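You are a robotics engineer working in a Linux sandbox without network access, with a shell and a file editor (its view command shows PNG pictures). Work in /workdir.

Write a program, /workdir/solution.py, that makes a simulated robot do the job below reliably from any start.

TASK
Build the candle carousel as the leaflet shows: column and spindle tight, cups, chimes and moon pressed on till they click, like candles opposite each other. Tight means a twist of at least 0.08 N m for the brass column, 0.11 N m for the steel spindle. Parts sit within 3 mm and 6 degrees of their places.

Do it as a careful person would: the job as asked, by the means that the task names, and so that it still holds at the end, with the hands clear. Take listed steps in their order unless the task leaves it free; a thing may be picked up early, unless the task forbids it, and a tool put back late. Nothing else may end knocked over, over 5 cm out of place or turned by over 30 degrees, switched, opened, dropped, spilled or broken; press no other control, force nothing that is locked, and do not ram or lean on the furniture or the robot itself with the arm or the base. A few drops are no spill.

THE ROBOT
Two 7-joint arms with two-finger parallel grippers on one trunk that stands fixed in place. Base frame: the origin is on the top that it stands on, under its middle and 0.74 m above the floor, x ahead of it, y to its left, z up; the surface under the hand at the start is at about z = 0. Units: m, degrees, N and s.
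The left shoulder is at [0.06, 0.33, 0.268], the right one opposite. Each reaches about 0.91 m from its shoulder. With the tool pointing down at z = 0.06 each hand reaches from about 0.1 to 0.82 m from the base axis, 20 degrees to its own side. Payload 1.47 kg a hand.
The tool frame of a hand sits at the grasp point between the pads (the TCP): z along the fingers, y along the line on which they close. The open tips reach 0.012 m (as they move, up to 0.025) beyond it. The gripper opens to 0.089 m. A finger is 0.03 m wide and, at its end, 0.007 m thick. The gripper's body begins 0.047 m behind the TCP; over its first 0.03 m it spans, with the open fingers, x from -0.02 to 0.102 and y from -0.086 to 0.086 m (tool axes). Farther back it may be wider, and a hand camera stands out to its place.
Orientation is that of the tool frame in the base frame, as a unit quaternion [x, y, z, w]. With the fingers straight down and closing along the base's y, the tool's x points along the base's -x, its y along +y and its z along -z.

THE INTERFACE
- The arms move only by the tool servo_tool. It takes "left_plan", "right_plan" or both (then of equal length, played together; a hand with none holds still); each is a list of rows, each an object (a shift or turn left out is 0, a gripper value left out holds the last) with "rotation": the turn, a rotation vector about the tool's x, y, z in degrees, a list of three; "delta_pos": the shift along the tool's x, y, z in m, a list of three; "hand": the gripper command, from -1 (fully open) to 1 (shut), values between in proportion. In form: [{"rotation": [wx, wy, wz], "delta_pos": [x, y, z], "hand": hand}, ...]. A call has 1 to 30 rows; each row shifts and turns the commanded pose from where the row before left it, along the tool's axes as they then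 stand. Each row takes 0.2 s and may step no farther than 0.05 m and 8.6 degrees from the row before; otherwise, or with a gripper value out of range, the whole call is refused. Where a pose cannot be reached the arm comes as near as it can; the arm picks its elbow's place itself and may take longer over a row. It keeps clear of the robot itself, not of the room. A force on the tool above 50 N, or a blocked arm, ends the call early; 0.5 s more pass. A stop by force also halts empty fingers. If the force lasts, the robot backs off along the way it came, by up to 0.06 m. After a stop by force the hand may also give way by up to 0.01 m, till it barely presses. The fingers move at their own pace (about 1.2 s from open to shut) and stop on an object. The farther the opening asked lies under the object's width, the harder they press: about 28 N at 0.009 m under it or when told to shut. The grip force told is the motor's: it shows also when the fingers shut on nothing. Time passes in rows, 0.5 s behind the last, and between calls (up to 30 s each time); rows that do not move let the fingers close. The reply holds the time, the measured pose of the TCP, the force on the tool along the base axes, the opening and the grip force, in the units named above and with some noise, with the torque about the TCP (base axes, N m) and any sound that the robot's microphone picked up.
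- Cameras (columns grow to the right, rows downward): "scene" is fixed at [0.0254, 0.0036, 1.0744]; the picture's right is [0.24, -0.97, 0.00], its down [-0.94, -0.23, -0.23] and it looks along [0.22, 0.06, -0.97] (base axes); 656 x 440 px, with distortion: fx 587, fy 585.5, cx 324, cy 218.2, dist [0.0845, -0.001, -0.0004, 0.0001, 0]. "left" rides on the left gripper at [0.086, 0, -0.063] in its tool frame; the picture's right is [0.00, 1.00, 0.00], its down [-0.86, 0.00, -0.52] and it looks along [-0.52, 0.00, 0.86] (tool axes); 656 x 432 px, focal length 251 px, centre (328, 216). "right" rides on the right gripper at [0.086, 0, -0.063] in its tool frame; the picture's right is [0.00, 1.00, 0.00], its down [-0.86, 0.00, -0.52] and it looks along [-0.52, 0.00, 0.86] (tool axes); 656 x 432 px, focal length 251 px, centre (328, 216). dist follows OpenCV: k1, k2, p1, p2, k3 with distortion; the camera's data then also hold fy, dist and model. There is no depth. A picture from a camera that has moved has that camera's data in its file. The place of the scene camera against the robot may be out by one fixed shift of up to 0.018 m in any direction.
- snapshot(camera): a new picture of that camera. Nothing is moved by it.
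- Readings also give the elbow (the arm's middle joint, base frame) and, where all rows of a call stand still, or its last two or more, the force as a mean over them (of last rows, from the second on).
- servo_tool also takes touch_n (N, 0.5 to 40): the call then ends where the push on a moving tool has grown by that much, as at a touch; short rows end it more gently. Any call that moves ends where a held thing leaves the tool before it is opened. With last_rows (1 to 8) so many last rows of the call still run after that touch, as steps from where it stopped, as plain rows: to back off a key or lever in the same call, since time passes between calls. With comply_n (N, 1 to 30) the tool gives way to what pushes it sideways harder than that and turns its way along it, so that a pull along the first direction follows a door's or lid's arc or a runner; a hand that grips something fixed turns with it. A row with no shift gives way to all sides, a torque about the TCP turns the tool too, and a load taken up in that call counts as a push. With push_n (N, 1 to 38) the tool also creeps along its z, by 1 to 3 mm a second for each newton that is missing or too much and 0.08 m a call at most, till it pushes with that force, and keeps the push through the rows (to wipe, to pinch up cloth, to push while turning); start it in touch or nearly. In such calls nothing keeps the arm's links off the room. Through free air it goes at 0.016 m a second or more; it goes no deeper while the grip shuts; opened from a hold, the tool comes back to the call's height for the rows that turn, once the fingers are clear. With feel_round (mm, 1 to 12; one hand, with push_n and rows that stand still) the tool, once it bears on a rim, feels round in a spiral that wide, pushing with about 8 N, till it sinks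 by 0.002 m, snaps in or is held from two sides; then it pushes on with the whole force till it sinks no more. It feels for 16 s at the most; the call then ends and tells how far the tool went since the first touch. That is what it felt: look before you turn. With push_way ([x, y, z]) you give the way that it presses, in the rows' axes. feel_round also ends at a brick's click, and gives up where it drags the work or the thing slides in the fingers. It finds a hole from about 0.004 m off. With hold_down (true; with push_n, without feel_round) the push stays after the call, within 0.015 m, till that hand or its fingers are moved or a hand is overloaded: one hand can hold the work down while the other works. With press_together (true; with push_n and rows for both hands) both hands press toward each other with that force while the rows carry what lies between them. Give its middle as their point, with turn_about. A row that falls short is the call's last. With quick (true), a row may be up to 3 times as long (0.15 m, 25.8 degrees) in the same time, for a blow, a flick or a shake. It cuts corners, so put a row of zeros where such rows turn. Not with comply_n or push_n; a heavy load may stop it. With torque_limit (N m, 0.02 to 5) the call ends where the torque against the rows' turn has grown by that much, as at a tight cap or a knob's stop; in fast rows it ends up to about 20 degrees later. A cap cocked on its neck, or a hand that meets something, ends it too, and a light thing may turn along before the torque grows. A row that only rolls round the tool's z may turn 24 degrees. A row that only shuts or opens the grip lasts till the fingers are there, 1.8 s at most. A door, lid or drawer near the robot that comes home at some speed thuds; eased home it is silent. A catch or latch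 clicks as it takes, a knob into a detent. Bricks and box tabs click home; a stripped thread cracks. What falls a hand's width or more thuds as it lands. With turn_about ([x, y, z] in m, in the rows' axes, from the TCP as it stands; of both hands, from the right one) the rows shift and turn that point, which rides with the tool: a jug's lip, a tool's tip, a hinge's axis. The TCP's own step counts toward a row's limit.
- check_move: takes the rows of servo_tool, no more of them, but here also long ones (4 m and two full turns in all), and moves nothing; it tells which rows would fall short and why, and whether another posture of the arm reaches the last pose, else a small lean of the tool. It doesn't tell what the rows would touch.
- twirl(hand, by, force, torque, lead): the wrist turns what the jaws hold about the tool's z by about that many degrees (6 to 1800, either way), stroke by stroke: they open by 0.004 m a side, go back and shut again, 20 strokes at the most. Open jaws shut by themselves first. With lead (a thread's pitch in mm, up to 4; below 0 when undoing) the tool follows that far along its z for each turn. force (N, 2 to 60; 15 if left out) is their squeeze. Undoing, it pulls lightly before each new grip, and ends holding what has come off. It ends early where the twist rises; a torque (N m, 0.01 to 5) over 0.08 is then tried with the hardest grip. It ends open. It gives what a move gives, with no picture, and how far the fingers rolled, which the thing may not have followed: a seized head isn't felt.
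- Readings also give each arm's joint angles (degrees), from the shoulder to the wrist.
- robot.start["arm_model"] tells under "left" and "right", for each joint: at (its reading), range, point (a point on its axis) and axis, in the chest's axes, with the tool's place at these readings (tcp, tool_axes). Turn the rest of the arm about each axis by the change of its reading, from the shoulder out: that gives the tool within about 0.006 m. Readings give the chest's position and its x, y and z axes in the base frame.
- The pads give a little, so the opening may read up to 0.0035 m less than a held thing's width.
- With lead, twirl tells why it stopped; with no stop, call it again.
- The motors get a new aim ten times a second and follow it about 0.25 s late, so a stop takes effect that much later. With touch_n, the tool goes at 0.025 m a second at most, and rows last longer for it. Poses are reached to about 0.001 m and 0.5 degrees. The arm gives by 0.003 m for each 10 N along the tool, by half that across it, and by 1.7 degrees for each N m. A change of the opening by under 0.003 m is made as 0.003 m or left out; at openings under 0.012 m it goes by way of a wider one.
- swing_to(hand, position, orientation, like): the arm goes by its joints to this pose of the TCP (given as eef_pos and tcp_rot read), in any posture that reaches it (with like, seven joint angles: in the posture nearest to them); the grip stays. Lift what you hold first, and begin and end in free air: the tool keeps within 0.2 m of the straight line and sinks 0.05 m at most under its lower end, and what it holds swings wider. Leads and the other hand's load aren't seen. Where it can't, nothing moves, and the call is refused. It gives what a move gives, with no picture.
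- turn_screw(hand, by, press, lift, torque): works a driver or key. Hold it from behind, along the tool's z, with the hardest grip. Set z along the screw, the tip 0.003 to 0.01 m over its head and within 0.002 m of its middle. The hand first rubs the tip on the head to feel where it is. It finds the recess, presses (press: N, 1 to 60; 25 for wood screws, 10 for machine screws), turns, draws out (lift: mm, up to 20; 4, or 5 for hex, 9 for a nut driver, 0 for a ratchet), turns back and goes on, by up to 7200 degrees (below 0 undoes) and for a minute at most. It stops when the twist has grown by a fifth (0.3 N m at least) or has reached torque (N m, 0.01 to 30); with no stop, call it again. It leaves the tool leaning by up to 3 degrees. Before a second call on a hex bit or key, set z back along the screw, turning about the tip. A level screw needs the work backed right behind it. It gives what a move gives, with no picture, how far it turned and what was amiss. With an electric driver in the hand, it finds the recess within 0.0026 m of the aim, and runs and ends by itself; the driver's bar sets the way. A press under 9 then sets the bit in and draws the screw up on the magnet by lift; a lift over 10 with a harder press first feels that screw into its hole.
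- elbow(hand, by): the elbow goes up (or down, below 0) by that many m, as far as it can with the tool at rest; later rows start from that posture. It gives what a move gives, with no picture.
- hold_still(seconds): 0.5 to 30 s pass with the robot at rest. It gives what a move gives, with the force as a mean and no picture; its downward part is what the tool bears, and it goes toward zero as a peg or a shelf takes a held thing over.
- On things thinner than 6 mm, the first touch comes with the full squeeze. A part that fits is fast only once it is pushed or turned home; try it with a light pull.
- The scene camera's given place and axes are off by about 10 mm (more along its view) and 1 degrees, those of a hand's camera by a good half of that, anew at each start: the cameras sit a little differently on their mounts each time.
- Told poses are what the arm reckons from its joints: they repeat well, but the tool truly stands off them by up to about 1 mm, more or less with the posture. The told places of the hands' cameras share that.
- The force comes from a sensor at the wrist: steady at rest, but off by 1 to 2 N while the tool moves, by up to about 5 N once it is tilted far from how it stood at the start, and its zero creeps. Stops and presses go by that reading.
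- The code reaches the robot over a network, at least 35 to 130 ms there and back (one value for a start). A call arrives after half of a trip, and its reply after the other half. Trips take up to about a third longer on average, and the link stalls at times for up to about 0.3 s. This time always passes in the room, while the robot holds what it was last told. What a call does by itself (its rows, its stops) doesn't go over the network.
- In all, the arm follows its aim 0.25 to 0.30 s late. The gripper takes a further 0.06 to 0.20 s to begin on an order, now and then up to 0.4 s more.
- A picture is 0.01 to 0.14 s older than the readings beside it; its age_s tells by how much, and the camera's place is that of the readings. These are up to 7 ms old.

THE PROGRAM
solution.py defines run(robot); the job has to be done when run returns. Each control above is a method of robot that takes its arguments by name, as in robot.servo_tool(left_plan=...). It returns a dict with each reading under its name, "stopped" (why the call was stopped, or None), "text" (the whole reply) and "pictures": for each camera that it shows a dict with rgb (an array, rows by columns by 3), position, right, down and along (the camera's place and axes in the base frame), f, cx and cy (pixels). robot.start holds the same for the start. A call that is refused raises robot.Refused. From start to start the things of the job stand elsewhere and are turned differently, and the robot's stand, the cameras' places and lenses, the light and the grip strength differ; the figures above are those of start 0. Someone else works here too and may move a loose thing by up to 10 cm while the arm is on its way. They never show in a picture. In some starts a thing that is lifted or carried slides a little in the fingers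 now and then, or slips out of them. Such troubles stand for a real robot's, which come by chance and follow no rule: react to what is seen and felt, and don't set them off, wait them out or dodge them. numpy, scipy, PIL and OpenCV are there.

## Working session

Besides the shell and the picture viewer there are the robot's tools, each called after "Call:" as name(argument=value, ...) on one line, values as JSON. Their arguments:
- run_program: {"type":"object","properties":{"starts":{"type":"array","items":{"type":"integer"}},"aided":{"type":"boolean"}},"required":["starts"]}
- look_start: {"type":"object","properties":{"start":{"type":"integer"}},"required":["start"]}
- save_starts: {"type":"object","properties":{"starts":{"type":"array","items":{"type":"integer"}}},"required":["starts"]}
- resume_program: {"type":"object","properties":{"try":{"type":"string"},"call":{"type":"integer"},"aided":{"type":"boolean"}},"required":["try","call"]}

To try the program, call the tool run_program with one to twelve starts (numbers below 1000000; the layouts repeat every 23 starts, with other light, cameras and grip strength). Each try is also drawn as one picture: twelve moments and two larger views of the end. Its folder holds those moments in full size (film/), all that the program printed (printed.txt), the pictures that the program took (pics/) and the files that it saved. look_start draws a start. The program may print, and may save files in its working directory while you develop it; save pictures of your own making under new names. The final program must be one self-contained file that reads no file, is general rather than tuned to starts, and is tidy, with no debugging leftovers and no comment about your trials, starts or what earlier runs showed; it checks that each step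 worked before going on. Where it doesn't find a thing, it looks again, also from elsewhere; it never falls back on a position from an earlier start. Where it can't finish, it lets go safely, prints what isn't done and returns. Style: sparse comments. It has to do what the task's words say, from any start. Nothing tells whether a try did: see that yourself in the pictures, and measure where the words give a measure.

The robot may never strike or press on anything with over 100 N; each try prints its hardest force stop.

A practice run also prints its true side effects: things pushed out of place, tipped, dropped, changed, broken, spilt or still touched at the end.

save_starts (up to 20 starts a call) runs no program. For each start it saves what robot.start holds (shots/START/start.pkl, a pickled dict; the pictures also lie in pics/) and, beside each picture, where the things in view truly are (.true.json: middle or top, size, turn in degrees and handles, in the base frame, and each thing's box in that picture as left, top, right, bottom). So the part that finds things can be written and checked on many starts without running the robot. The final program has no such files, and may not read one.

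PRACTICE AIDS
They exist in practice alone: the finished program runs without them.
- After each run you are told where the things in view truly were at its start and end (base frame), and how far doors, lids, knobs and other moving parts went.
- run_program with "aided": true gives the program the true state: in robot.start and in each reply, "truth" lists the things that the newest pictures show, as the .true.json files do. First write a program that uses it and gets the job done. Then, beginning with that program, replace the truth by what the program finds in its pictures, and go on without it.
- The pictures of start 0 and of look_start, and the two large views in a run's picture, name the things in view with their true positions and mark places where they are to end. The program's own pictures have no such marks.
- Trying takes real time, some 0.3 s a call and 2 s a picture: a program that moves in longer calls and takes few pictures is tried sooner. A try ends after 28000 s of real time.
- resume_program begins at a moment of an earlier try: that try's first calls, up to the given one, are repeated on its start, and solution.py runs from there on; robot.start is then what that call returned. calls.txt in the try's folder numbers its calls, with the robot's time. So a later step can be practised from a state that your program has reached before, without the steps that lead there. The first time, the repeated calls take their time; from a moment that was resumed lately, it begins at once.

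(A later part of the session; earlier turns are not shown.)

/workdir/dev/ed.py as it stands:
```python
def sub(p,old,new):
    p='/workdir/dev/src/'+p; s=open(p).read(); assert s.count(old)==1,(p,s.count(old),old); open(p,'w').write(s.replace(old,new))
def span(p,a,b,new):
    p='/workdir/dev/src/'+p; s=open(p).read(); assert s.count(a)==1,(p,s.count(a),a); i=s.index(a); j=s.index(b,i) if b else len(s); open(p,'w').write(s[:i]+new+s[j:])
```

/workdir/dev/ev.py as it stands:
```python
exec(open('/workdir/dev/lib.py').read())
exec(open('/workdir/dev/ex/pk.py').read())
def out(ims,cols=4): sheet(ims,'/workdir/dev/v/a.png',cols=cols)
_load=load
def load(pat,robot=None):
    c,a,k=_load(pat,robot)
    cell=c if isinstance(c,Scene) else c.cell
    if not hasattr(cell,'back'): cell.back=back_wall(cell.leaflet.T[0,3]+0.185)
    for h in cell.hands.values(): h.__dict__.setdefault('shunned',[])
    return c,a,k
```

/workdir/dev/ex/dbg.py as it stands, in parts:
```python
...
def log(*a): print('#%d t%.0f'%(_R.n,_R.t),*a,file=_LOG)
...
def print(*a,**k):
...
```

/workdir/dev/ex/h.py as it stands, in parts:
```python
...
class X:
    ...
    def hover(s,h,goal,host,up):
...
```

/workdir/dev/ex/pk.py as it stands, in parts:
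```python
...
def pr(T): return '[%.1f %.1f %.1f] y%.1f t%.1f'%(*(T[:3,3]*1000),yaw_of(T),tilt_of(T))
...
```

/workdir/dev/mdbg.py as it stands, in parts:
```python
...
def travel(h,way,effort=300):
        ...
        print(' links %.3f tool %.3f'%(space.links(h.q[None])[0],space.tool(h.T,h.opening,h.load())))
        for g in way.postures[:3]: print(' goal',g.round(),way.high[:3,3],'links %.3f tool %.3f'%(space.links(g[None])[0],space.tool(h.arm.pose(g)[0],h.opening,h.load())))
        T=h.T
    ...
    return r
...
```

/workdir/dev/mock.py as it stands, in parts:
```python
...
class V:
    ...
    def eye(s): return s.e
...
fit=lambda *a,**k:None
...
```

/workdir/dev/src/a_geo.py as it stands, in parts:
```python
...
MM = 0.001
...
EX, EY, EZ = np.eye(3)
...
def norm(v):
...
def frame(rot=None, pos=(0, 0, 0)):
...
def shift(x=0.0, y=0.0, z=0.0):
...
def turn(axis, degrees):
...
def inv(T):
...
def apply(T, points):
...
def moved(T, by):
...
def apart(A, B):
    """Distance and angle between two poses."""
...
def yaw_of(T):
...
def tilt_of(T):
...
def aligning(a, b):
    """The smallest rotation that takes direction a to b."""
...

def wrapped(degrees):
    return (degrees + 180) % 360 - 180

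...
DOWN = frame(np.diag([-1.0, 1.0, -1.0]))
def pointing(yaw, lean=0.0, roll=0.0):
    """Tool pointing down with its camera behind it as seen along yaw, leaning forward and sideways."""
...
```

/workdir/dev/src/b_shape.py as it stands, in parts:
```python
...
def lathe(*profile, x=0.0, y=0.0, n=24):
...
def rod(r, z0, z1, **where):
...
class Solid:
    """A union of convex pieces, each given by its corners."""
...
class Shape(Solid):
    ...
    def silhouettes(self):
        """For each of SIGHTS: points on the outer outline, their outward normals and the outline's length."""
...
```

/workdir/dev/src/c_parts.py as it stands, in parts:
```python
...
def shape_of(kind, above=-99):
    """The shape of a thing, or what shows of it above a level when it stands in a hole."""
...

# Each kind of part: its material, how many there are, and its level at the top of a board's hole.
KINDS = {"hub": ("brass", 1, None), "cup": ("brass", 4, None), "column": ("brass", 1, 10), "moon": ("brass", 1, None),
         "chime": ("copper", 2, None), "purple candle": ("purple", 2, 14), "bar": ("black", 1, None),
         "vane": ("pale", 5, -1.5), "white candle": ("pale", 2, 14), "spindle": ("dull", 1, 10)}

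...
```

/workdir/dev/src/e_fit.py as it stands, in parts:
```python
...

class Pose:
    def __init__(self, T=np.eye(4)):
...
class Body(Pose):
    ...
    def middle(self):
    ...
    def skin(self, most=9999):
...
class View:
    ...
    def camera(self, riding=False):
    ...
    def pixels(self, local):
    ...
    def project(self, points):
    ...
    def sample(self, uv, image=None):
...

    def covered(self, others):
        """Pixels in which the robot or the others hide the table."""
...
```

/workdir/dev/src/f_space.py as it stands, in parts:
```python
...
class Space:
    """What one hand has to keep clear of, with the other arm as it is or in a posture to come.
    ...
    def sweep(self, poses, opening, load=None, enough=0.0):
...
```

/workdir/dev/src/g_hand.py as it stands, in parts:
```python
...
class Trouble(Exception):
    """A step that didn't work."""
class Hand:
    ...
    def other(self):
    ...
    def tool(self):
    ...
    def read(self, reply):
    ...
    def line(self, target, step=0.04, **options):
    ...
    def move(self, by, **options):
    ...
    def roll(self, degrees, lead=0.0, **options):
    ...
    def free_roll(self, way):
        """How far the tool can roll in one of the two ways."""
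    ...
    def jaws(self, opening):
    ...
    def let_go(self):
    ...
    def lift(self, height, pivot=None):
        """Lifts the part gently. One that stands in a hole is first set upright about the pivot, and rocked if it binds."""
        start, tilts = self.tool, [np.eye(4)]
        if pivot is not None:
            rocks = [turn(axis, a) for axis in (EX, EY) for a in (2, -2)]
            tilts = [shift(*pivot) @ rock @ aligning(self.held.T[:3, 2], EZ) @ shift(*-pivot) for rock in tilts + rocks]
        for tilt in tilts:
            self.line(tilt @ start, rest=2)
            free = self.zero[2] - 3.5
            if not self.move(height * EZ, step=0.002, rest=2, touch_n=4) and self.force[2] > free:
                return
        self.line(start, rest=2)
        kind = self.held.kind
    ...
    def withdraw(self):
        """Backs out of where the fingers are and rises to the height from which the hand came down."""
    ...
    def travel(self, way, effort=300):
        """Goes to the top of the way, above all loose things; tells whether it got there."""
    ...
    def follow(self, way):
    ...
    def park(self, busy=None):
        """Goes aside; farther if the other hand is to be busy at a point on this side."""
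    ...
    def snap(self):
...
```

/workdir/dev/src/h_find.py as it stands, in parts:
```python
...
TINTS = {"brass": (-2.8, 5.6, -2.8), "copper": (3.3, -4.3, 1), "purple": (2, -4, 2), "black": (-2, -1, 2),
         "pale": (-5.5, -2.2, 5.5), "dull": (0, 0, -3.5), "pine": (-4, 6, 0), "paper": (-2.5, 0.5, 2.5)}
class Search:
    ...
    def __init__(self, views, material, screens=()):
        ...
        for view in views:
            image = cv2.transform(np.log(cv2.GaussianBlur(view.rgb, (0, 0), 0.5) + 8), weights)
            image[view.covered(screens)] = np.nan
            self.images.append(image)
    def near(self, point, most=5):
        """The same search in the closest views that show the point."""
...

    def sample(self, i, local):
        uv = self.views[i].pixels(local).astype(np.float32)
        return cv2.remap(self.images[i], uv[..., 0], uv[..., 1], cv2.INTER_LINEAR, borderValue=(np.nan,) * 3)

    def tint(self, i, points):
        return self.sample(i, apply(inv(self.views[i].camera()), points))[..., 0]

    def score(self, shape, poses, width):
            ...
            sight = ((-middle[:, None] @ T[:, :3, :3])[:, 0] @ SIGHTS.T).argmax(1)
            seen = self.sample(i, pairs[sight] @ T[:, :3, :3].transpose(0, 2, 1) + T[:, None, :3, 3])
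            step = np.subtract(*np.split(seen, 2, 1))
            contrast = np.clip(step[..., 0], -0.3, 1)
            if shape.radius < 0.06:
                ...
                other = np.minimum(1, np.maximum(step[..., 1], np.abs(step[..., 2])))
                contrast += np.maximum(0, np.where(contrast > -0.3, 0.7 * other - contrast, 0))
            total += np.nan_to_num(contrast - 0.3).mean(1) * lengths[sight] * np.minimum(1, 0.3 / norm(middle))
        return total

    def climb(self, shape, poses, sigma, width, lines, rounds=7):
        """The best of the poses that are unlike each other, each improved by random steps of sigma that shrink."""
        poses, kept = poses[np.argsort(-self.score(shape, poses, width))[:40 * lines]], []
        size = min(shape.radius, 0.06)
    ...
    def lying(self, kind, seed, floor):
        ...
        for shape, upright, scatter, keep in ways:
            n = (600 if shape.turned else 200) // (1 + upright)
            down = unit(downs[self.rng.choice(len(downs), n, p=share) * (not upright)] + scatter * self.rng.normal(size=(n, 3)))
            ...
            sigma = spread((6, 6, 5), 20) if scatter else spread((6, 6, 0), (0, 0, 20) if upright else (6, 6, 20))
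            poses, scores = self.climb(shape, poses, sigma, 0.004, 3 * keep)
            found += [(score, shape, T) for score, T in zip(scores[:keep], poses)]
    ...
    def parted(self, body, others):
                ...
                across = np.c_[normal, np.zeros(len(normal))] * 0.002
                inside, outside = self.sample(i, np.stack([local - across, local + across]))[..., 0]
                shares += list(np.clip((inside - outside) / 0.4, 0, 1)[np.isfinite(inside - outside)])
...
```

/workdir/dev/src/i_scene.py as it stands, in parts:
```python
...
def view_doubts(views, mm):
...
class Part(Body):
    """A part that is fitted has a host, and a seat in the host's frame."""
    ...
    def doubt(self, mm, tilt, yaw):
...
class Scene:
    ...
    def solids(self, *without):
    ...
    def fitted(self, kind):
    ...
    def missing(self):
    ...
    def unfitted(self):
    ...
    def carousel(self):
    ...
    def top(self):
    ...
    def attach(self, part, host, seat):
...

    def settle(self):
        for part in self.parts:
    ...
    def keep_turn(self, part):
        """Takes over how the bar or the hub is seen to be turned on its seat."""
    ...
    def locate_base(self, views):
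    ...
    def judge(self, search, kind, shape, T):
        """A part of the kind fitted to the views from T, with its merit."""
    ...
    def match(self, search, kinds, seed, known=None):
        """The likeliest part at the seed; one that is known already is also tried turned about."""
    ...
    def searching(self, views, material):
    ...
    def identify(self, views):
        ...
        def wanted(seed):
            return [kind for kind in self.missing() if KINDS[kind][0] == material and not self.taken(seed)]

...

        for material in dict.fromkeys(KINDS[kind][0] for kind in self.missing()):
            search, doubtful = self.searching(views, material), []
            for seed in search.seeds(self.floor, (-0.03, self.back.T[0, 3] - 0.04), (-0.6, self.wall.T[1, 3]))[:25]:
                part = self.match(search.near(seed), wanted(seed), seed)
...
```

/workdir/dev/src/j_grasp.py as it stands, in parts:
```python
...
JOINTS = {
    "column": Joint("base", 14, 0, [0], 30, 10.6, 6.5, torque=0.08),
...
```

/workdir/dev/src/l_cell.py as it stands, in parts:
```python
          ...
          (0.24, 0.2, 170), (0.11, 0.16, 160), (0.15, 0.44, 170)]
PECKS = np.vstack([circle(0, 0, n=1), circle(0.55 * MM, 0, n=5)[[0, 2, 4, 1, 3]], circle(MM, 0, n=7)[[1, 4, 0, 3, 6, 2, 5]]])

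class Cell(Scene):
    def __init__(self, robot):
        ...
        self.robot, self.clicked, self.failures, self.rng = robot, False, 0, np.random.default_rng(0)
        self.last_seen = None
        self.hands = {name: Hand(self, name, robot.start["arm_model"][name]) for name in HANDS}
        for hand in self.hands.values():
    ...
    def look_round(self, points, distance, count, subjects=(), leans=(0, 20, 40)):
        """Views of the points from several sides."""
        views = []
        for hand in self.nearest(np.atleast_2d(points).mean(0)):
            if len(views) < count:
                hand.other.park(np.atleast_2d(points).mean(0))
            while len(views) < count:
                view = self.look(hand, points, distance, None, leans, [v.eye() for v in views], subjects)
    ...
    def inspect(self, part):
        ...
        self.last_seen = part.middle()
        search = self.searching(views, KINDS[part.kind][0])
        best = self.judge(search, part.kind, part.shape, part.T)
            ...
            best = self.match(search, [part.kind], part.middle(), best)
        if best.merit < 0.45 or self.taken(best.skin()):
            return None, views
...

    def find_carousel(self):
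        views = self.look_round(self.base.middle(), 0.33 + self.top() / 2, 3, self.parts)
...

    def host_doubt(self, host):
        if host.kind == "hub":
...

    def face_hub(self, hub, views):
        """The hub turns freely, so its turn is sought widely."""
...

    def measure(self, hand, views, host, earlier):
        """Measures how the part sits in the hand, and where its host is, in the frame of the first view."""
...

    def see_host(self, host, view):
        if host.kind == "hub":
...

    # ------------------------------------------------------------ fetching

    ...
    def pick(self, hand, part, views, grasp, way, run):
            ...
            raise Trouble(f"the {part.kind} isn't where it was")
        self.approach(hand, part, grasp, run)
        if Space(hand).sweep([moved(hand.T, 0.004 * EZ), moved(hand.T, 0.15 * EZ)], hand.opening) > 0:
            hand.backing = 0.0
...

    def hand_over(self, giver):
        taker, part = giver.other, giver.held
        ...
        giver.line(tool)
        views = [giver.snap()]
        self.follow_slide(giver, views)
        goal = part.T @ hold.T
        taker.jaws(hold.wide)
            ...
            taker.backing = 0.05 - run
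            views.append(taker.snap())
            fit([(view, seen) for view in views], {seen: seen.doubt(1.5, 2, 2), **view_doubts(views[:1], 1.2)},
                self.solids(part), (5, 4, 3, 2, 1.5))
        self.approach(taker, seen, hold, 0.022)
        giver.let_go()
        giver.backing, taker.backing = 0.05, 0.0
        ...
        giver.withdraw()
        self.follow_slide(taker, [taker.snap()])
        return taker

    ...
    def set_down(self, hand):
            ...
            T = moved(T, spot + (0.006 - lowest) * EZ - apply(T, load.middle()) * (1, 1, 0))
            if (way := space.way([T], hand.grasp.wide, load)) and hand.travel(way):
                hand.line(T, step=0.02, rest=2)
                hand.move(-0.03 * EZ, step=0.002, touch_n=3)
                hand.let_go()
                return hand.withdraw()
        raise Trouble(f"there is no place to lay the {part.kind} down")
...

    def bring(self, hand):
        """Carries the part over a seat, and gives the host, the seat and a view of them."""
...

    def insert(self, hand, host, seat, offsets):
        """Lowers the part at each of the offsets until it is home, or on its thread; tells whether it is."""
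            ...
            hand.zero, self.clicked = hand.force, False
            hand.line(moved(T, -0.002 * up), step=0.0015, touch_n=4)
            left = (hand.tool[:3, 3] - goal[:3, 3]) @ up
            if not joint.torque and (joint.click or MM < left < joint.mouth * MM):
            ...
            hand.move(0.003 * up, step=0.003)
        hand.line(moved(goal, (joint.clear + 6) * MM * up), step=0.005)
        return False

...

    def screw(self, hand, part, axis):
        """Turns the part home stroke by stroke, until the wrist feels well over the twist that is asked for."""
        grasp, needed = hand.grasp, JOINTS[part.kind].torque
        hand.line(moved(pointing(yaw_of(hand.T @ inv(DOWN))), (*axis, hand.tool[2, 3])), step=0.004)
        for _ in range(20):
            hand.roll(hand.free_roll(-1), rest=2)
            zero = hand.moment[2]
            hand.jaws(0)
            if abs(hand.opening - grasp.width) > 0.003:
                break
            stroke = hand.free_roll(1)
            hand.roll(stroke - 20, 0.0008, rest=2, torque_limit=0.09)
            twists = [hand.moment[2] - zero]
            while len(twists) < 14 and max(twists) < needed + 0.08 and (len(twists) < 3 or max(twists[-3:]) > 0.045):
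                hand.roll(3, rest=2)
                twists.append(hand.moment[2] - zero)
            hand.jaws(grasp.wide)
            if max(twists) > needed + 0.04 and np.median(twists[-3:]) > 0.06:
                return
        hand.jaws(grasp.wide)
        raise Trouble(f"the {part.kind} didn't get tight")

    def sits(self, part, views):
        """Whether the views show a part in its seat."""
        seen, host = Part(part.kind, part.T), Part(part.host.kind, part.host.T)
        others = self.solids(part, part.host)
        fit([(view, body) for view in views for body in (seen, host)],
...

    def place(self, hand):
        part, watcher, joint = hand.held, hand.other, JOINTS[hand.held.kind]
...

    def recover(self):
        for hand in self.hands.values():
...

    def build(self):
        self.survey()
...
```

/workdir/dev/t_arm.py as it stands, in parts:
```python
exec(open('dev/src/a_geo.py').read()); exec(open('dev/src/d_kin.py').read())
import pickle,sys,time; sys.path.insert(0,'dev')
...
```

```bash
cd /workdir && cat > /tmp/e.py <<'E'
exec(open('/workdir/dev/ed.py').read())
sub('g_hand.py','''        start, tilts = self.tool, [np.eye(4)]
        if pivot is not None:
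            rocks = [turn(axis, a) for axis in (EX, EY) for a in (2, -2)]
            tilts = [shift(*pivot) @ rock @ aligning(self.held.T[:3, 2], EZ) @ shift(*-pivot) for rock in tilts + rocks]
        for tilt in tilts:
            self.line(tilt @ start, rest=2)
            free = self.zero[2] - 3.5
            if not self.move(height * EZ, step=0.002, rest=2, touch_n=4) and self.force[2] > free:
                return
''','''        start, tilts = self.tool, [np.eye(4)] * 2
        if pivot is not None:
            rocks = [turn(EX, 0)] + [turn(axis, a) for axis in (EX, EY) for a in (2, -2)]
            tilts = [shift(*pivot) @ rock @ aligning(self.held.T[:3, 2], EZ) @ shift(*-pivot) for rock in rocks]
        for tilt in tilts:
            if max(apart(tilt @ start, self.tool) / np.array([MM, 0.8])) > 1:
                self.line(tilt @ start, step=0.003, rest=2)
            if not self.move(height * EZ, step=0.002, rest=2, touch_n=4.5) and self.force[2] > self.zero[2] - 3.5:
                return
''')
L='l_cell.py'
sub(L,'''PECKS = np''','''FIRM = 0.165  # N m, safely over the twist that either thread needs
PECKS = np''')
sub(L,'''        self.last_seen = None
        self.hands =''','''        self.last_seen, self.flaws = None, []
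        self.hands =''')
sub(L,'''        for hand in self.nearest(np.atleast_2d(points).mean(0)):
            if len(views) < count:
                hand.other.park(np.atleast_2d(points).mean(0))
            while''','''        middle, views = np.atleast_2d(points).mean(0), []
        for hand in self.nearest(middle):
            if hand.held or len(views) == count:
                continue
            hand.other.park(middle)
            while''')
sub(L,'''        views = []
        middle, views''','''        middle, views''')
span(L,'''    def find_carousel(self):''','''    def host_doubt''','''    def view_carousel(self):
        return self.look_round(self.base.middle() + self.top() / 3 * EZ, 0.26 + self.top() / 3, 3, self.carousel(), (20, 0, 40))

    def find_carousel(self):
        """Looks for the carousel round its last place, of which the hands keep well clear meanwhile."""
        before, ratings = self.base.T, {}
        self.clutter = [Body(Solid([rod(190, 0, self.top() / MM, n=12)], 30), before)]
        try:
            views = self.look_round(self.base.middle(), 0.33 + self.top() / 2, 3, self.parts)
        finally:
            self.clutter = []
        if self.check_carousel(views):
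            return
        found = self.locate_base(views).T
        for yaw in sorted(range(0, 360, 90), key=lambda yaw: apart(found @ turn(EZ, yaw), before)[1]):
            self.base.T = found @ turn(EZ, yaw)
            self.settle()
            ratings[yaw] = sum(rating(views, part, self.solids(), 2)[0] for part in self.carousel()) - 0.05 * len(ratings)
        self.base.T = found @ turn(EZ, max(ratings, key=ratings.get))
        if not self.check_carousel(views):
            self.base.T = before
            self.settle()
            raise Trouble("the carousel wasn't found")

''')
span(L,'''    def face_hub(self''','''    def measure(self''','''    def face(self, part, views):
        """Finds how the hub or the bar is turned, which may be far from how it was; vanes tell the hub's sockets apart."""
        riders = [rider for rider in self.parts if rider.host is part]
        others, widest = self.solids(part, *riders), 12 if part.kind == "bar" else 180 if riders else 36

        def merit(T):
            bodies = [Body(part.shape, T), *(Body(rider.shape, T @ rider.seat) for rider in riders)]
            merits = [rating(views, body, others + bodies, 1.5 if body is bodies[0] else 3)[0] for body in bodies]
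            return (merits[0] + np.mean(merits)) / 2

        if (least := merit(part.T) + 0.06) < 0.76:
            best = max((part.T @ turn(EZ, yaw) for yaw in range(-widest, widest + 1, 4)), key=merit)
            part.T = best if merit(best) > least else part.T
        self.see_host(part, views)
        for rider in riders:
            rider.T = part.T @ rider.seat

    def follow_slide(self, hand, views):
        """Takes over where the held part is seen, if views from two sides show that it has slid between the pads."""
        part, pads = hand.held, frame(hand.grasp.T[:3, :3], hand.grasp.centre)
        others = self.solids(part)

        def refined(T):
            seen = Part(part.kind, T)
            fit([(view, seen) for view in views], {seen: hand.grasp.doubt(1.5, 2.5), **view_doubts(views[1:], 1.2)}, others)
            seen.merit = min(rating([view], seen, others)[0] for view in views) / 2 + rating(views, seen, others)[0] / 2
            return seen

        if len(views) < 2 or (still := refined(part.T)).merit > 0.68:
            return
        slides = itertools.product(np.arange(-9, 10, 3) * MM, np.arange(-6, 13, 3) * MM, range(-30, 31, 6))
        tries = [part.T @ pads @ shift(x, 0, z) @ turn(EY, a) @ inv(pads) for x, z, a in slides]
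        tries.sort(key=lambda T: -rating(views, Body(part.shape, T), others, 2.5)[0])
        best = max(map(refined, tries[:6]), key=merit_of)
        if best.merit > max(0.45, still.merit + 0.1):
            part.T, hand.grip = best.T, inv(hand.tool) @ best.T

''')
span(L,'''    def see_host(self''','''    # ------------------------------------------------------------ fetching''','''    def see_host(self, host, views):
        fit([(view, host) for view in views], {host: self.host_doubt(host), **view_doubts(views[1:], 1.2)}, self.solids())
        self.keep_turn(host)

''')
span(L,'''        self.approach(hand, part, grasp, run)
        if Space''','''    def hand_over''','''        pivot = None if part.shape is shape_of(part.kind) else apply(part.T, (0, 0, 0.012 - part.T[2, 3]))
        self.approach(hand, part, grasp, run)
        if Space(hand).sweep([moved(hand.T, 0.004 * EZ), moved(hand.T, 0.15 * EZ)], hand.opening) > 0:
            hand.backing = 0.0
        hand.lift(0.003 if hand.backing and pivot is None else 0.017, pivot)
        hand.withdraw()

''')
sub(L,'''        views = [giver.snap()]
        self.follow_slide(giver, views)
        goal''','''        views = [giver.snap()]
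        goal''')
sub(L,'''            views.append(taker.snap())
            fit(''','''            views.append(taker.snap())
            if len(views) == 2:
                self.follow_slide(giver, views)
                seen.T = part.T
            fit(''')
sub(L,'''        self.approach(taker, seen, hold, 0.022)
''','''        if rating(views, seen, self.solids(part))[0] < 0.35:
            raise Trouble(f"the {part.kind} isn't in the hand as it was")
        self.approach(taker, seen, hold, 0.022)
''')
sub(L,'''        self.follow_slide(taker, [taker.snap()])
''','')
sub(L,'''            if (way := space.way([T], hand.grasp.wide, load)) and hand.travel(way):
                hand.line(T, step=0.02, rest=2)
                hand.move(-0.03 * EZ, step=0.002, touch_n=3)
''','''            if (way := space.way([T], hand.grasp.wide, load)) and hand.travel(way):
                if hand.line(T, step=0.005, rest=2, touch_n=5) and hand.T[2, 3] > T[2, 3] + 0.02:
                    continue
                hand.move(-0.03 * EZ, step=0.002, touch_n=3)
''')
span(L,'''    def bring(self, hand):''','''    def insert(self''','''    def hover(self, hand, host, seat):
        """The tool's pose in which the part hangs just over its seat."""
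        return moved(host.T @ seat @ inv(hand.grip), (JOINTS[hand.held.kind].clear + 6) * MM * EZ)

    def bring(self, hand):
        """Carries the part over a seat, and gives the host, the seat and a view of them from higher up."""
        part = hand.held
        for _ in range(4):
            hand.other.park()
            plan = cheapest(seatings(hand, part, hand.grasp, hand.grip), 5)
            if not plan:
                raise Trouble(f"the {part.kind} can't be fitted in this grip")
            _, host, seat, way = plan
            hand.follow(way)
            view = hand.snap()
            view.screens.append(Body(part.shape, part.T))
            if not self.check_carousel([view]):
                self.find_carousel()
                continue
            if part.kind != "vane":
                self.see_host(host, [view])
            if near(way.poses[1], hover := self.hover(hand, host, seat)):
                hand.line(moved(hover, 0.01 * EZ), step=0.025)
                if hand.line(hover, step=0.003, touch_n=5):
                    hand.move(0.006 * EZ)
                return host, seat, view
            self.settle()
        raise Trouble("the carousel doesn't stand still")

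''')
sub(L,'''            hand.line(moved(T, -0.002 * up), step=0.0015, touch_n=4)
            left =''','''            if not hand.line(moved(T, -0.004 * up), step=0.0015, touch_n=4):
                break
            left =''')
sub(L,'''        hand.line(moved(goal, (joint.clear + 6) * MM * up), step=0.005)
        return False''','''        hand.line(self.hover(hand, host, seat), step=0.005)
        return False''')
span(L,'''    def screw(self''','''    def sits(self''','''    def screw(self, hand, part, axis):
        """Turns the part home stroke by stroke, until the wrist feels well over the twist that is asked for."""
        grasp, needed, idle, greatest = hand.grasp, JOINTS[part.kind].torque, [], []
        hand.line(moved(pointing(yaw_of(hand.T @ inv(DOWN))), (*axis, hand.tool[2, 3])), step=0.004)
        for _ in range(24):
            hand.roll(hand.free_roll(-1), rest=2)
            idle.append(hand.moment[2])
            hand.jaws(0)
            if abs(hand.opening - grasp.width) > 0.003:
                hand.jaws(grasp.wide)
                break
            hand.roll(hand.free_roll(1) - 20, 0.0008, rest=2, torque_limit=0.09)
            twists = [hand.moment[2] - np.median(idle[-7:])]
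            while len(twists) < 14 and max(twists) < FIRM and (len(twists) < 3 or max(twists[-3:]) > 0.045):
                hand.roll(3, rest=2)
                twists.append(hand.moment[2] - np.median(idle[-7:]))
            hand.jaws(grasp.wide)
            idle.append(hand.moment[2])
            if np.median(twists[-3:]) > 0.06:
                greatest.append(max(twists))
                if max(greatest) > FIRM or len(greatest) == 3:
                    break
        if max(greatest, default=0) < needed + 0.025:
            self.flaws.append(f"the {part.kind} may not be tight")

''')
span(L,'''    def place(self, hand):''','''    def recover(self):''','''    def align(self, hand):
        """Tries the part on a seat, watched by the other hand, until it is in; gives the host and the seat."""
        part, watcher, joint, eyes = hand.held, hand.other, JOINTS[hand.held.kind], []
        host, seat, high = self.bring(hand)
        for offsets in (PECKS[:4], PECKS[[0, 4, 5, 6, 7]], PECKS[[0, 8, 9, 10, 11, 12]], PECKS[:6]):
            planned = self.hover(hand, host, seat)
            mouth = apply(host.T @ seat, lathe((0.006, joint.clear * MM), (0.006, joint.clear * MM + 0.012), n=6))
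            unlike = [apply(hand.T, hand.camera[:3, 3]), *eyes[-1:]]
            watched = self.look(watcher, mouth, 0.17, -90 * watcher.side, (40, 25, 55), unlike, [part, host])
            views = [hand.snap()] + [watched] * bool(watched)
            eyes += [view.eye() for view in views[1:]]
            self.follow_slide(hand, views)
            if watched and host.kind == "hub":
                self.face(host, [watched])
            if self.measure(hand, views, host, [high]) < 0.3:
                raise Trouble(f"the {part.kind} isn't in the hand as it was")
            if not near(planned, self.hover(hand, host, seat)):
                self.settle()
                host, seat, high = self.bring(hand)
            elif self.insert(hand, host, seat, offsets) and (not joint.torque or self.bites(hand, (host.T @ seat)[:2, 3])):
                return host, seat
        raise Trouble(f"the {part.kind} didn't go in")

    def place(self, hand):
        part, watcher, screwed = hand.held, hand.other, JOINTS[hand.held.kind].torque
        host, seat = self.align(hand)
        axis = (host.T @ seat)[:2, 3]
        hand.let_go()
        self.attach(part, host, seat)
        if screwed:
            self.screw(hand, part, axis)
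        views = [watcher.snap()] if watcher.ceiling else []
        watcher.park()
        hand.move(0.02 * EZ, step=0.008)
        hand.withdraw()
        if not self.sits(part, [hand.snap(), *views]):
            self.recheck(part)

    def recheck(self, part):
        """Takes a closer look at a part that should be in its seat; if it isn't, it counts as loose again."""
        views = self.look_round(part.skin(24), 0.19, 3, [part], (30, 10, 45))
        self.check_carousel(views)
        for hub in self.fitted("hub"):
            self.face(hub, views)
        if not self.sits(part, views):
            self.detach(part)
            raise Trouble(f"the {part.kind} isn't in its seat")

    def review(self):
        """Looks the whole carousel over."""
        views = self.view_carousel()
        if not self.check_carousel(views):
            self.find_carousel()
        for kind in ("bar", "hub"):
            self.face(*self.fitted(kind), views)
        if abs((yaw_of(self.fitted("bar")[0].seat) + 45) % 90 - 45) > 5.5:
            self.flaws.append("the bar isn't midway between the cups")
        for part in [part for part in self.parts if part.host]:
            merit, weight = rating(views, part, self.solids(), 2)
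            if merit < 0.35 and weight > 0.4:
                self.recheck(part)

''')
span(L,'''    def build(self):''',None,'''    def advance(self):
        """Does the next step; tells whether there was none left."""
        if self.failures:
            self.recover()
        if not self.base:
            self.survey()
        self.search()
        for kind in self.unfitted()[:1]:
            holder = self.fetch(kind) or self.fetch(kind) or self.fetch(kind)
            if not holder:
                raise Trouble(f"the {kind} doesn't come to lie well")
            self.place(holder)
            return False
        self.review()
        return True

    def build(self):
        for _ in range(70):
            try:
                if self.advance():
                    return
                self.failures = 0
            except Trouble as trouble:
                print(f"Trouble: {trouble}.")
                self.failures += 1
                if self.failures > 8:
                    return


def run(robot):
    cell = Cell(robot)
    cell.build()
    try:
        cell.recover()
    except Trouble as trouble:
        cell.flaws.append(f"the hands aren't clear, as {trouble}")
    undone = [f"a {kind} isn't fitted" for kind in cell.unfitted()] + cell.flaws
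    print(f"Not done: {'; '.join(undone)}." if undone else "The carousel is built.")
''')
sub('i_scene.py','''    def settle(self):''','''    def detach(self, part):
        part.host = None
        for rider in self.parts:
            if rider.host is part:
                self.detach(rider)

    def settle(self):''')
sub('a_geo.py','''def wrapped(degrees):''','''def near(A, B):
    distance, turned = apart(A, B)
    return distance < 0.007 and turned < 9


def wrapped(degrees):''')
sub('h_find.py','''            image = cv2.transform(np.log(cv2.GaussianBlur(view.rgb, (0, 0), 0.5) + 8), weights)
''','''            light = np.log(cv2.GaussianBlur(view.rgb, (0, 0), 0.5) + 8)
            image = cv2.transform(light, weights)
            if material in ("pale", "dull"):
                image[..., 0] -= 4 * np.maximum(0, light @ np.float32(TINTS["purple"]) - 0.7)
''')
E
python3 /tmp/e.py; grep -n "near\b" dev/src/*.py | grep -v "def near\|near(" | cut -c1-140; cat dev/det.sh dev/mock.sh; cat dev/t_det.py
```

```text
dev/src/d_kin.py:60:        """Joint angles near q that reach the targets, and which of them do."""
dev/src/d_kin.py:86:    def postures(self, target, near=None):
dev/src/d_kin.py:95:        if near is not None:
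dev/src/d_kin.py:96:            seeds = np.vstack([near, seeds])
dev/src/e_fit.py:42:        near = ~hid & (norm(to_middle - (rays @ to_middle)[:, None] * rays) < other.shape.radius)
dev/src/e_fit.py:43:        near &= reach > norm(to_middle) - other.shape.radius
dev/src/e_fit.py:44:        if near.any():
dev/src/e_fit.py:46:            hid[near] = other.shape.crossing(apply(back, eye), apply(back, points[near])) < 0.995
dev/src/f_space.py:82:        """Whether the joints can go straight from a to b; near either end it may be as tight as that end is."""
dev/src/g_hand.py:161:        """Joint-wise straight to the goal, in as many swings as keep the tool near its chords."""
export OMP_NUM_THREADS=1 OPENBLAS_NUM_THREADS=1; cd /workdir
(python3 dev/t_det.py "SETS[:8]" > /tmp/a.txt 2>&1 & python3 dev/t_det.py "SETS[8:]" > /tmp/b.txt 2>&1; wait); cat /tmp/a.txt /tmp/b.txt | grep -v ratings | cut -c1-420
export OMP_NUM_THREADS=1; cd /workdir; (timeout 540 python3 -u dev/mock.py "${1:-[0,1,2,3,4,6,7]}" > /tmp/a.txt 2>&1 & timeout 540 python3 -u dev/mock.py "${2:-[10,13,14,16,17,19,20,22]}" > /tmp/b.txt 2>&1; wait); cat /tmp/a.txt /tmp/b.txt | grep -v '^GAVE' | uniq -c | sed -e 's/chi\/r chi\/r cup\/l cup\/l cup\/l cup\/l pur\/l pur\/l whi\/l whi\/l/../; s/survey\[9, 8\] col\/l roll... //; s/spi\/l roll... //' | cut -c1-260
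exec(open('/workdir/dev/off.py').read())
NAME={'bell bar':'bar','rotor hub':'hub','rotor vane':'vane','candle cup':'cup','brass column':'column','steel spindle':'spindle','copper chime':'chime','purple spell candle':'purple candle','white spell candle':'white candle','carousel base':'base'}
def compare(parts,T):
    out=[]; used=set()
    for t in T:
        kind=NAME.get(t['name'],'moon'); c=[p for p in parts if p.kind==kind]
        p=min(c,key=lambda p:norm(p.middle()-t['centre']),default=None)
        if p is None or norm(p.middle()-t['centre'])>0.02: out.append('MISS %s %s'%(kind,np.array(t['centre'])*1000)); continue
        used.add(p); d=(apply(p.T,shape_of(kind).middle)-t['centre'])*1000
        if norm(d)>(3 if kind!='vane' else 5) or abs(tilt_of(p.T)-t['tilt'])>6: out.append('%s d%s tilt %.0f/%d m%.2f'%(kind,d.round(1),tilt_of(p.T),t['tilt'],getattr(p,'merit',0)))
    out+=['extra %s %s tilt %.0f m%.2f'%(p.kind,(p.middle()*1000).round(),tilt_of(p.T),p.merit) for p in parts if p not in used and not (p.kind in('moon','chime','column','spindle') and p.merit>0.6)]
    return out
if __name__=='__main__':
  for k in eval(sys.argv[1]):
    c=Mini(k); P,T=survey(k); V=replay(c,P); t=time.process_time(); s=Scene()
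    for h in HANDS: c.hands[h].calibrate([v for v in V if v.name==h][0])
    ok=s.locate_fixtures(V); s.locate_wall(V); t1=time.process_time()
    s.identify(V); print(k,ok,'base',(s.base.T[:2,3]-T[0]['centre'][:2])*1000,'t %.1f'%(time.process_time()-t1),'missing',s.missing(),'|'.join(compare(s.parts,T)),'minmerit',sorted((round(float(p.merit),2),p.kind) for p in s.parts[1:])[:2])
    pickle.dump(([(p.kind,p.T) for p in s.parts],[b.T for b in s.boards],s.leaflet.T,s.wall.shape.corners[:,1].min()),open('/workdir/dev/v/det%d.pkl'%k,'wb'))
```

```bash
cd /workdir && cat > /tmp/e.py <<'E'
exec(open('/workdir/dev/ed.py').read())
L='l_cell.py'
sub('a_geo.py','def near(A, B):','def alike(A, B):')
sub(L,'if near(way.poses[1]','if alike(way.poses[1]'); sub(L,'if not near(planned','if not alike(planned')
sub(L,'''        views = [watcher.snap()] if watcher.ceiling else []
        watcher.park()
        hand.move(0.02 * EZ, step=0.008)
        hand.withdraw()
        if not self.sits(part, [hand.snap(), *views]):''','''        watched = watcher.snap()
        watcher.park()
        hand.move(0.02 * EZ, step=0.008)
        hand.withdraw()
        if not self.sits(part, [hand.snap(), watched]):''')
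sub(L,'''        hand.line(moved(pointing(yaw_of(hand.T @ inv(DOWN))), (*axis''','''        self.flaws.append(f"the {part.kind} may not be tight")
        hand.line(moved(pointing(yaw_of(hand.T @ inv(DOWN))), (*axis''')
sub(L,'''        if max(greatest, default=0) < needed + 0.025:
            self.flaws.append(f"the {part.kind} may not be tight")''','''        if max(greatest, default=0) > needed + 0.025:
            self.flaws.pop()''')
sub(L,'''            self.recover()
        if not self.base:
            self.survey()
        self.search()
''','''            self.recover()
        if not self.base:
            self.survey()
        elif self.failures:
            self.search()
''')
span(L,'''    def view_carousel''','''    def find_carousel''','')
sub(L,'''        views = self.view_carousel()''','''        views = self.look_round(self.base.middle() + 0.08 * EZ, 0.32, 3, self.carousel(), (20, 40, 0))''')
sub('c_parts.py','''"spindle": ("dull", 1, 10)}''','''"spindle": ("dull pale", 1, 10)}''')
sub('c_parts.py','its material, how many','what it may look like, how many')
sub('i_scene.py','''if KINDS[kind][0] == material and not''','''if material in KINDS[kind][0] and not''')
sub('i_scene.py','''dict.fromkeys(KINDS[kind][0] for kind in self.missing()):''','''dict.fromkeys(material for kind in self.missing() for material in KINDS[kind][0].split()):''')
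sub('i_scene.py','''self.wall.T[1, 3]))[:25]:''','''self.wall.T[1, 3]))[:60]:''')
span(L,'''        search = self.searching(views, KINDS''','''        if best.merit < 0.45''','''        searches = [self.searching(views, material) for material in KINDS[part.kind][0].split()]
        best = max((self.judge(search, part.kind, part.shape, part.T) for search in searches), key=merit_of)
        for number, search in enumerate(searches * 3):
            if views and (best.merit < 0.55 or number == 0 and (best.merit < 0.7 or tilt_of(best.T) > 8)):
                best = self.match(search, [part.kind], part.middle(), best)
''')
E
python3 /tmp/e.py; sed -i 's/s.wall.shape.corners\[:,1\].min()/s.wall.T[1,3]+0.012/' dev/t_det.py; sed -i 's/way.high\[/way.poses[0][/' dev/mdbg.py
cat > dev/t_close.py <<'E'
# close-view matching benchmark: cases = (file, kind, views, true T)
exec(open('/workdir/dev/ev.py').read())
def cases():
    for f in sorted(glob.glob('/workdir/runs/0[23]*_start*/ev/*_pick.pkl')):
        if f<'/workdir/runs/028': continue
        c,a,k=load(f); p=a[1]
        if p.kind=='vane' and tilt_of(p.T)>8:
            c.parts.remove(p); yield f[14:36],c,p.kind,a[2],p.T
    for s,n,at in ((1,814,(374.8,-201.3)),(1,839,(496.9,-395.5)),(1,1038,(369.9,-199)),(14,1076,(376,185))):
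        f='/workdir/runs/028_start%d/ev/%04d_identify.pkl'%(s,n); c,a,k=load(f); yield f[14:36],c,'vane',a[0],None
def same(kind,A,B):
    s=shape_of(kind).skin[::10]; return norm(apply(A,s)-apply(B,s)).max()<0.005
if __name__=='__main__':
  tot=0;n=0;t0=time.process_time()
  for name,c,kind,views,T in cases():
    se=c.searching(views,'pale'); seed=apply(T,shape_of(kind).middle) if T is not None else c.last_seen
    res=[c.match(se,[kind],seed+np.random.default_rng(i).normal(size=3)*(0.006,0.006,0)) for i in range(4)]
    res=[r for r in res if r]
    if T is None: T=max(res,key=merit_of).T
    true=c.judge(se,kind,shape_of(kind),T); ok=[same(kind,r.T,true.T) for r in res]; tot+=sum(ok); n+=4
    print(name,pr(true.T),'true %.2f'%true.merit,'found',sum(ok),'wrong',*['%.2f'%r.merit for r,o in zip(res,ok) if not o])
  print(tot,n,'cpu %.0f'%(time.process_time()-t0))
E
OMP_NUM_THREADS=1 python3 dev/t_close.py
```

```text
028_start1/ev/0758_pic [510.2 -229.9 21.3] y-178.9 t26.8 true 0.51 found 4 wrong
028_start1/ev/0787_pic [173.2 -333.2 12.5] y-48.3 t28.6 true 0.69 found 2 wrong 0.57 0.31
028_start1/ev/0892_pic [374.9 -201.8 20.6] y-21.9 t90.3 true 0.53 found 1 wrong 0.43 0.24 0.29
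028_start1/ev/1067_pic [368.8 -199.1 21.1] y-127.3 t86.3 true 0.45 found 2 wrong 0.35 0.35
028_start13/ev/0919_pi [537.4 -409.3 12.9] y172.4 t27.9 true 0.60 found 0 wrong 0.51 0.49 0.36 0.49
028_start13/ev/1131_pi [125.8 -470.2 2.8] y-58.6 t88.3 true 0.53 found 2 wrong 0.25 0.26
028_start14/ev/0844_pi [446.1 -265.0 36.5] y-71.1 t12.7 true 0.55 found 2 wrong 0.42 0.41
028_start14/ev/0918_pi [391.1 -284.2 36.5] y-70.1 t13.2 true 0.53 found 2 wrong 0.50 0.46
028_start14/ev/0957_pi [336.2 -303.5 37.3] y-69.3 t13.2 true 0.50 found 4 wrong
028_start14/ev/1004_pi [153.5 -456.2 2.8] y-152.3 t89.8 true 0.62 found 2 wrong 0.32 0.22
028_start14/ev/1134_pi [499.4 -243.6 37.5] y-70.0 t13.7 true 0.53 found 1 wrong 0.29 0.37 0.33
028_start19/ev/0883_pi [496.1 -396.2 13.8] y43.3 t15.9 true 0.64 found 3 wrong 0.29
028_start19/ev/0948_pi [177.1 -347.8 13.2] y-17.4 t27.9 true 0.62 found 3 wrong 0.29
028_start1/ev/0814_ide [375.8 -200.5 19.5] y-26.9 t90.5 true 0.52 found 1 wrong 0.27 0.20 0.27
028_start1/ev/0839_ide [494.3 -407.7 2.8] y178.3 t89.9 true 0.49 found 1 wrong 0.45 0.43 0.38
028_start1/ev/1038_ide [369.7 -199.1 21.3] y-129.0 t89.6 true 0.41 found 2 wrong 0.31 0.33
028_start14/ev/1076_id [378.4 186.0 18.9] y-166.2 t90.1 true 0.34 found 2 wrong 0.16 0.26
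34 68 cpu 12
```

```bash
cd /workdir && grep -n "def rests" -B1 -A22 dev/src/b_shape.py; grep -n "def silhouettes" -B1 -A22 dev/src/b_shape.py; python3 - <<'E'
exec(open('/workdir/dev/ev.py').read())
np.set_printoptions(precision=2,suppress=True)
print(*shape_of('vane').rests, shape_of('vane').silhouettes[0].shape)
E
```

```text
153-    @functools.cached_property
154:    def rests(self):
155-        """The shape's own directions that can point down when it lies still, and a share for each."""
156-        centre = np.average([p.mean(0) for p in self.pieces], 0, [h.volume for h in self.hulls])
157-        faces = ConvexHull(self.corners - centre).equations
158-        faces = faces[np.unique(faces.round(3), axis=0, return_index=True)[1]]
159-        feet = -faces[:, 3:] * faces[:, :3]
160-        steady = ((feet @ faces[:, :3].T + faces[:, 3]).max(1) < 0.7 * MM) & (faces[:, 3] > -0.02)
161-        downs = np.vstack([-EZ, faces[steady, :3]])
162-        alike = downs @ downs.T > 0.85 if self.turned else np.abs(downs[:, 2] - downs[:, 2:]) < 0.2
163-        share = 1 / alike.sum(1) + (np.arange(len(downs)) == 0)
164-        return downs, share / share.sum()
136-    @functools.cached_property
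137:    def silhouettes(self):
138-        """For each of SIGHTS: points on the outer outline, their outward normals and the outline's length."""
139-        points, normals, lengths = [], [], []
140-        for sight in SIGHTS:
141-            index, trust = self.contour(self.middle + sight * max(0.25, 2 * self.radius), 160)
142-            index = index[trust == 1] if (trust == 1).any() else index
143-            across = np.cross(self.tangent[index], sight)
144-            run = np.cumsum(norm(across))
145-            picks = np.searchsorted(run, (np.arange(28) + 0.5) / 28 * run[-1])
146-            index, across = index[picks], unit(across[picks])
147-            points.append(self.at[index])
148-            normals.append(across * np.sign((across * self.out[index]).sum(1, keepdims=True)))
149-            flat = self.corners @ aligning(EZ, sight)[:3, :2]
150-            lengths.append(ConvexHull(flat).area)
151-        return np.float32(points), np.float32(normals), np.array(lengths) / np.max(lengths)
152-
153-    @functools.cached_property
154-    def rests(self):
155-        """The shape's own directions that can point down when it lies still, and a share for each."""
156-        centre = np.average([p.mean(0) for p in self.pieces], 0, [h.volume for h in self.hulls])
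157-        faces = ConvexHull(self.corners - centre).equations
158-        faces = faces[np.unique(faces.round(3), axis=0, return_index=True)[1]]
159-        feet = -faces[:, 3:] * faces[:, :3]
[[-0.   -0.   -1.  ]
 [-0.19 -0.98 -0.  ]
 [-0.19  0.98 -0.  ]
 [-0.   -0.76  0.65]
 [ 0.    0.93 -0.38]
 [ 0.03 -0.71  0.71]
 [ 0.06  0.88 -0.47]
 [ 0.1  -0.56  0.82]
 [ 0.1  -0.36  0.93]
 [ 0.1  -0.54 -0.84]
 [ 0.1  -0.53  0.84]
 [ 0.1  -0.4   0.91]
 [ 0.11 -0.47  0.88]
 [ 0.21  0.67 -0.72]
 [ 0.24  0.6  -0.76]
 [ 0.26  0.16 -0.95]
 [ 0.27  0.45 -0.85]
 [ 0.27  0.27 -0.92]] [0.21 0.17 0.06 0.02 0.04 0.02 0.03 0.02 0.02 0.17 0.02 0.02 0.02 0.03 0.03 0.03 0.03 0.03] (160, 28, 3)
```

```bash
cd /workdir && cp -r dev/src /tmp/src_before_edge && cat > /tmp/e.py <<'E'
exec(open('/workdir/dev/ed.py').read())
sub('e_fit.py','''    def covered(self, others):''','''    @functools.cached_property
    def streaks(self):
        """Sharp edges, however faint, as a blurred field of their doubled directions; soft shadows are left out."""
        light = np.log(self.rgb + 25)
        light -= cv2.GaussianBlur(light, (0, 0), PAR[0])
        x, y = (cv2.Sobel(light, -1, *order) / 8 for order in ((1, 0), (0, 1)))
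        field = cv2.GaussianBlur(np.dstack([(x * x - y * y).mean(2), (2 * x * y).mean(2), (x * x + y * y).mean(2)]), (0, 0), 1)
        return cv2.GaussianBlur(field[..., :2] / (field[..., 2:] + PAR[1] ** 2), (0, 0), PAR[2])

    def covered(self, others):''')
sub('e_fit.py','''class Pose:''','''PAR = [3, 0.008, 1.5, 1.0, 0.0, 600, 3]


class Pose:''')
sub('h_find.py','''            seen = self.sample(i, pairs[sight] @ T[:, :3, :3].transpose(0, 2, 1) + T[:, None, :3, 3])
            step = np.subtract(*np.split(seen, 2, 1))
''','''            uv = view.pixels(pairs[sight] @ T[:, :3, :3].transpose(0, 2, 1) + T[:, None, :3, 3]).astype(np.float32)
            step = np.subtract(*np.split(self.sample(i, uv), 2, 1))
''')
sub('h_find.py','''                contrast += np.maximum(0, np.where(contrast > -0.3, 0.7 * other - contrast, 0))
''','''                contrast += np.maximum(0, np.where(contrast > -0.3, 0.7 * other - contrast, 0))
                inner, outer = np.split(uv, 2, 1)
                x, y = np.moveaxis(outer - inner, 2, 0)
                streak = view.sample((inner + outer) / 2, view.streaks)
                streak = (streak[..., 0] * (x * x - y * y) + streak[..., 1] * 2 * x * y) / (x * x + y * y + 1e-6)
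                contrast = (1 - PAR[4]) * np.maximum(contrast, PAR[3] * streak) + PAR[4] * (contrast + PAR[3] * streak) / 2
''')
sub('h_find.py','''    def sample(self, i, local):
        uv = self.views[i].pixels(local).astype(np.float32)
        return''','''    def sample(self, i, uv):
        uv = uv.astype(np.float32)
        return''')
sub('h_find.py','''self.sample(i, apply(inv(self.views[i].camera()), points))[..., 0]''','''self.sample(i, self.views[i].project(points))[..., 0]''')
sub('h_find.py','''self.sample(i, np.stack([local - across, local + across]))''','''self.sample(i, view.pixels(np.stack([local - across, local + across])))''')
sub('h_find.py','''(600 if shape.turned else 200) //''','''(PAR[5] if shape.turned else 200) //''')
sub('h_find.py','''0.004, 3 * keep)''','''0.004, PAR[6] * keep)''')
E
python3 /tmp/e.py; cat > dev/t_close.py <<'E'
# close-view matching benchmark: cases = (file, kind, views, true T)
exec(open('/workdir/dev/ev.py').read())
def cases():
    for f in sorted(glob.glob('/workdir/runs/0[23]*_start*/ev/*_pick.pkl')):
        if f<'/workdir/runs/028': continue
        c,a,k=load(f); p=a[1]
        if p.kind=='vane' and tilt_of(p.T)>8:
            c.parts.remove(p); yield f[14:36],c,p.kind,a[2],p.T
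    for s,n,at in ((1,814,(374.9,-201.8,20.6,-21.9)),(1,839,(497,-394.8,2.6,155.8)),(1,1038,(369.7,-199.1,21.3,-129)),(14,1076,(378.4,186,18.9,-166.2))):
        f='/workdir/runs/028_start%d/ev/%04d_identify.pkl'%(s,n); c,a,k=load(f); se=c.searching(a[0],'pale')
        Ts=[shift(*np.array(at[:3])*MM)@turn(EZ,at[3]+d)@aligning(np.array((-0.19,-0.98,0)),-EZ) for d in (-11,0,11)]+[shift(*np.array(at[:3])*MM)@turn(EZ,at[3]+d)@aligning(np.array((-0.19,0.98,0)),-EZ) for d in (-11,0,11)]
        yield f[14:36],c,'vane',a[0],max((c.judge(se,'vane',shape_of('vane'),T) for T in Ts),key=merit_of).T
def same(kind,A,B):
    s=shape_of(kind).skin[::10]; return norm(apply(A,s)-apply(B,s)).max()<0.005
def bench(C,verbose=False):
  tot=0;n=0;t0=time.process_time();bad=0
  for name,c,kind,views,T in C:
    for v in views: v.__dict__.pop('streaks',None)
    se=c.searching(views,'pale'); seed=apply(T,shape_of(kind).middle)
    res=[c.match(se,[kind],seed+np.random.default_rng(i).normal(size=3)*(0.008,0.008,0)) for i in range(4)]
    res=[r for r in res if r]
    true=c.judge(se,kind,shape_of(kind),T); ok=[same(kind,r.T,true.T) for r in res]; tot+=sum(ok); n+=4; bad+=sum(r.merit>0.45 for r,o in zip(res,ok) if not o)
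    if verbose: print(name,pr(true.T),'true %.2f'%true.merit,'found',sum(ok),'wrong',*['%.2f'%r.merit for r,o in zip(res,ok) if not o])
  return '%d/%d bad %d cpu %.0f'%(tot,n,bad,time.process_time()-t0)
if __name__=='__main__':
  C=list(cases()); P0=list(PAR)
  for ch in eval(sys.argv[1]):
    PAR[:]=P0
    for i,v in ch.items(): PAR[i]=v
    print(ch,bench(C,len(sys.argv)>2),flush=True)
E
export OMP_NUM_THREADS=1; (python3 dev/t_close.py "[{3:0},{},{3:1.5},{4:1,3:2},{4:1,3:3},{1:0.005},{1:0.012},{2:2.5}]" > /tmp/a.txt 2>&1 & python3 dev/t_close.py "[{3:0,5:2400,6:6},{5:2400,6:6},{5:2400,6:6,4:1,3:2},{5:2400,6:6,3:1.5}]" > /tmp/b.txt 2>&1; wait); cat /tmp/a.txt /tmp/b.txt
```

```text
{3: 0} 32/68 bad 6 cpu 9
{} 34/68 bad 6 cpu 10
{3: 1.5} 35/68 bad 7 cpu 11
{4: 1, 3: 2} 39/68 bad 7 cpu 10
{4: 1, 3: 3} 37/68 bad 8 cpu 10
{1: 0.005} 34/68 bad 7 cpu 11
{1: 0.012} 35/68 bad 5 cpu 10
{2: 2.5} 35/68 bad 6 cpu 11
{3: 0, 5: 2400, 6: 6} 49/68 bad 1 cpu 16
{5: 2400, 6: 6} 60/68 bad 2 cpu 18
{5: 2400, 6: 6, 4: 1, 3: 2} 56/68 bad 3 cpu 18
{5: 2400, 6: 6, 3: 1.5} 53/68 bad 6 cpu 18
```

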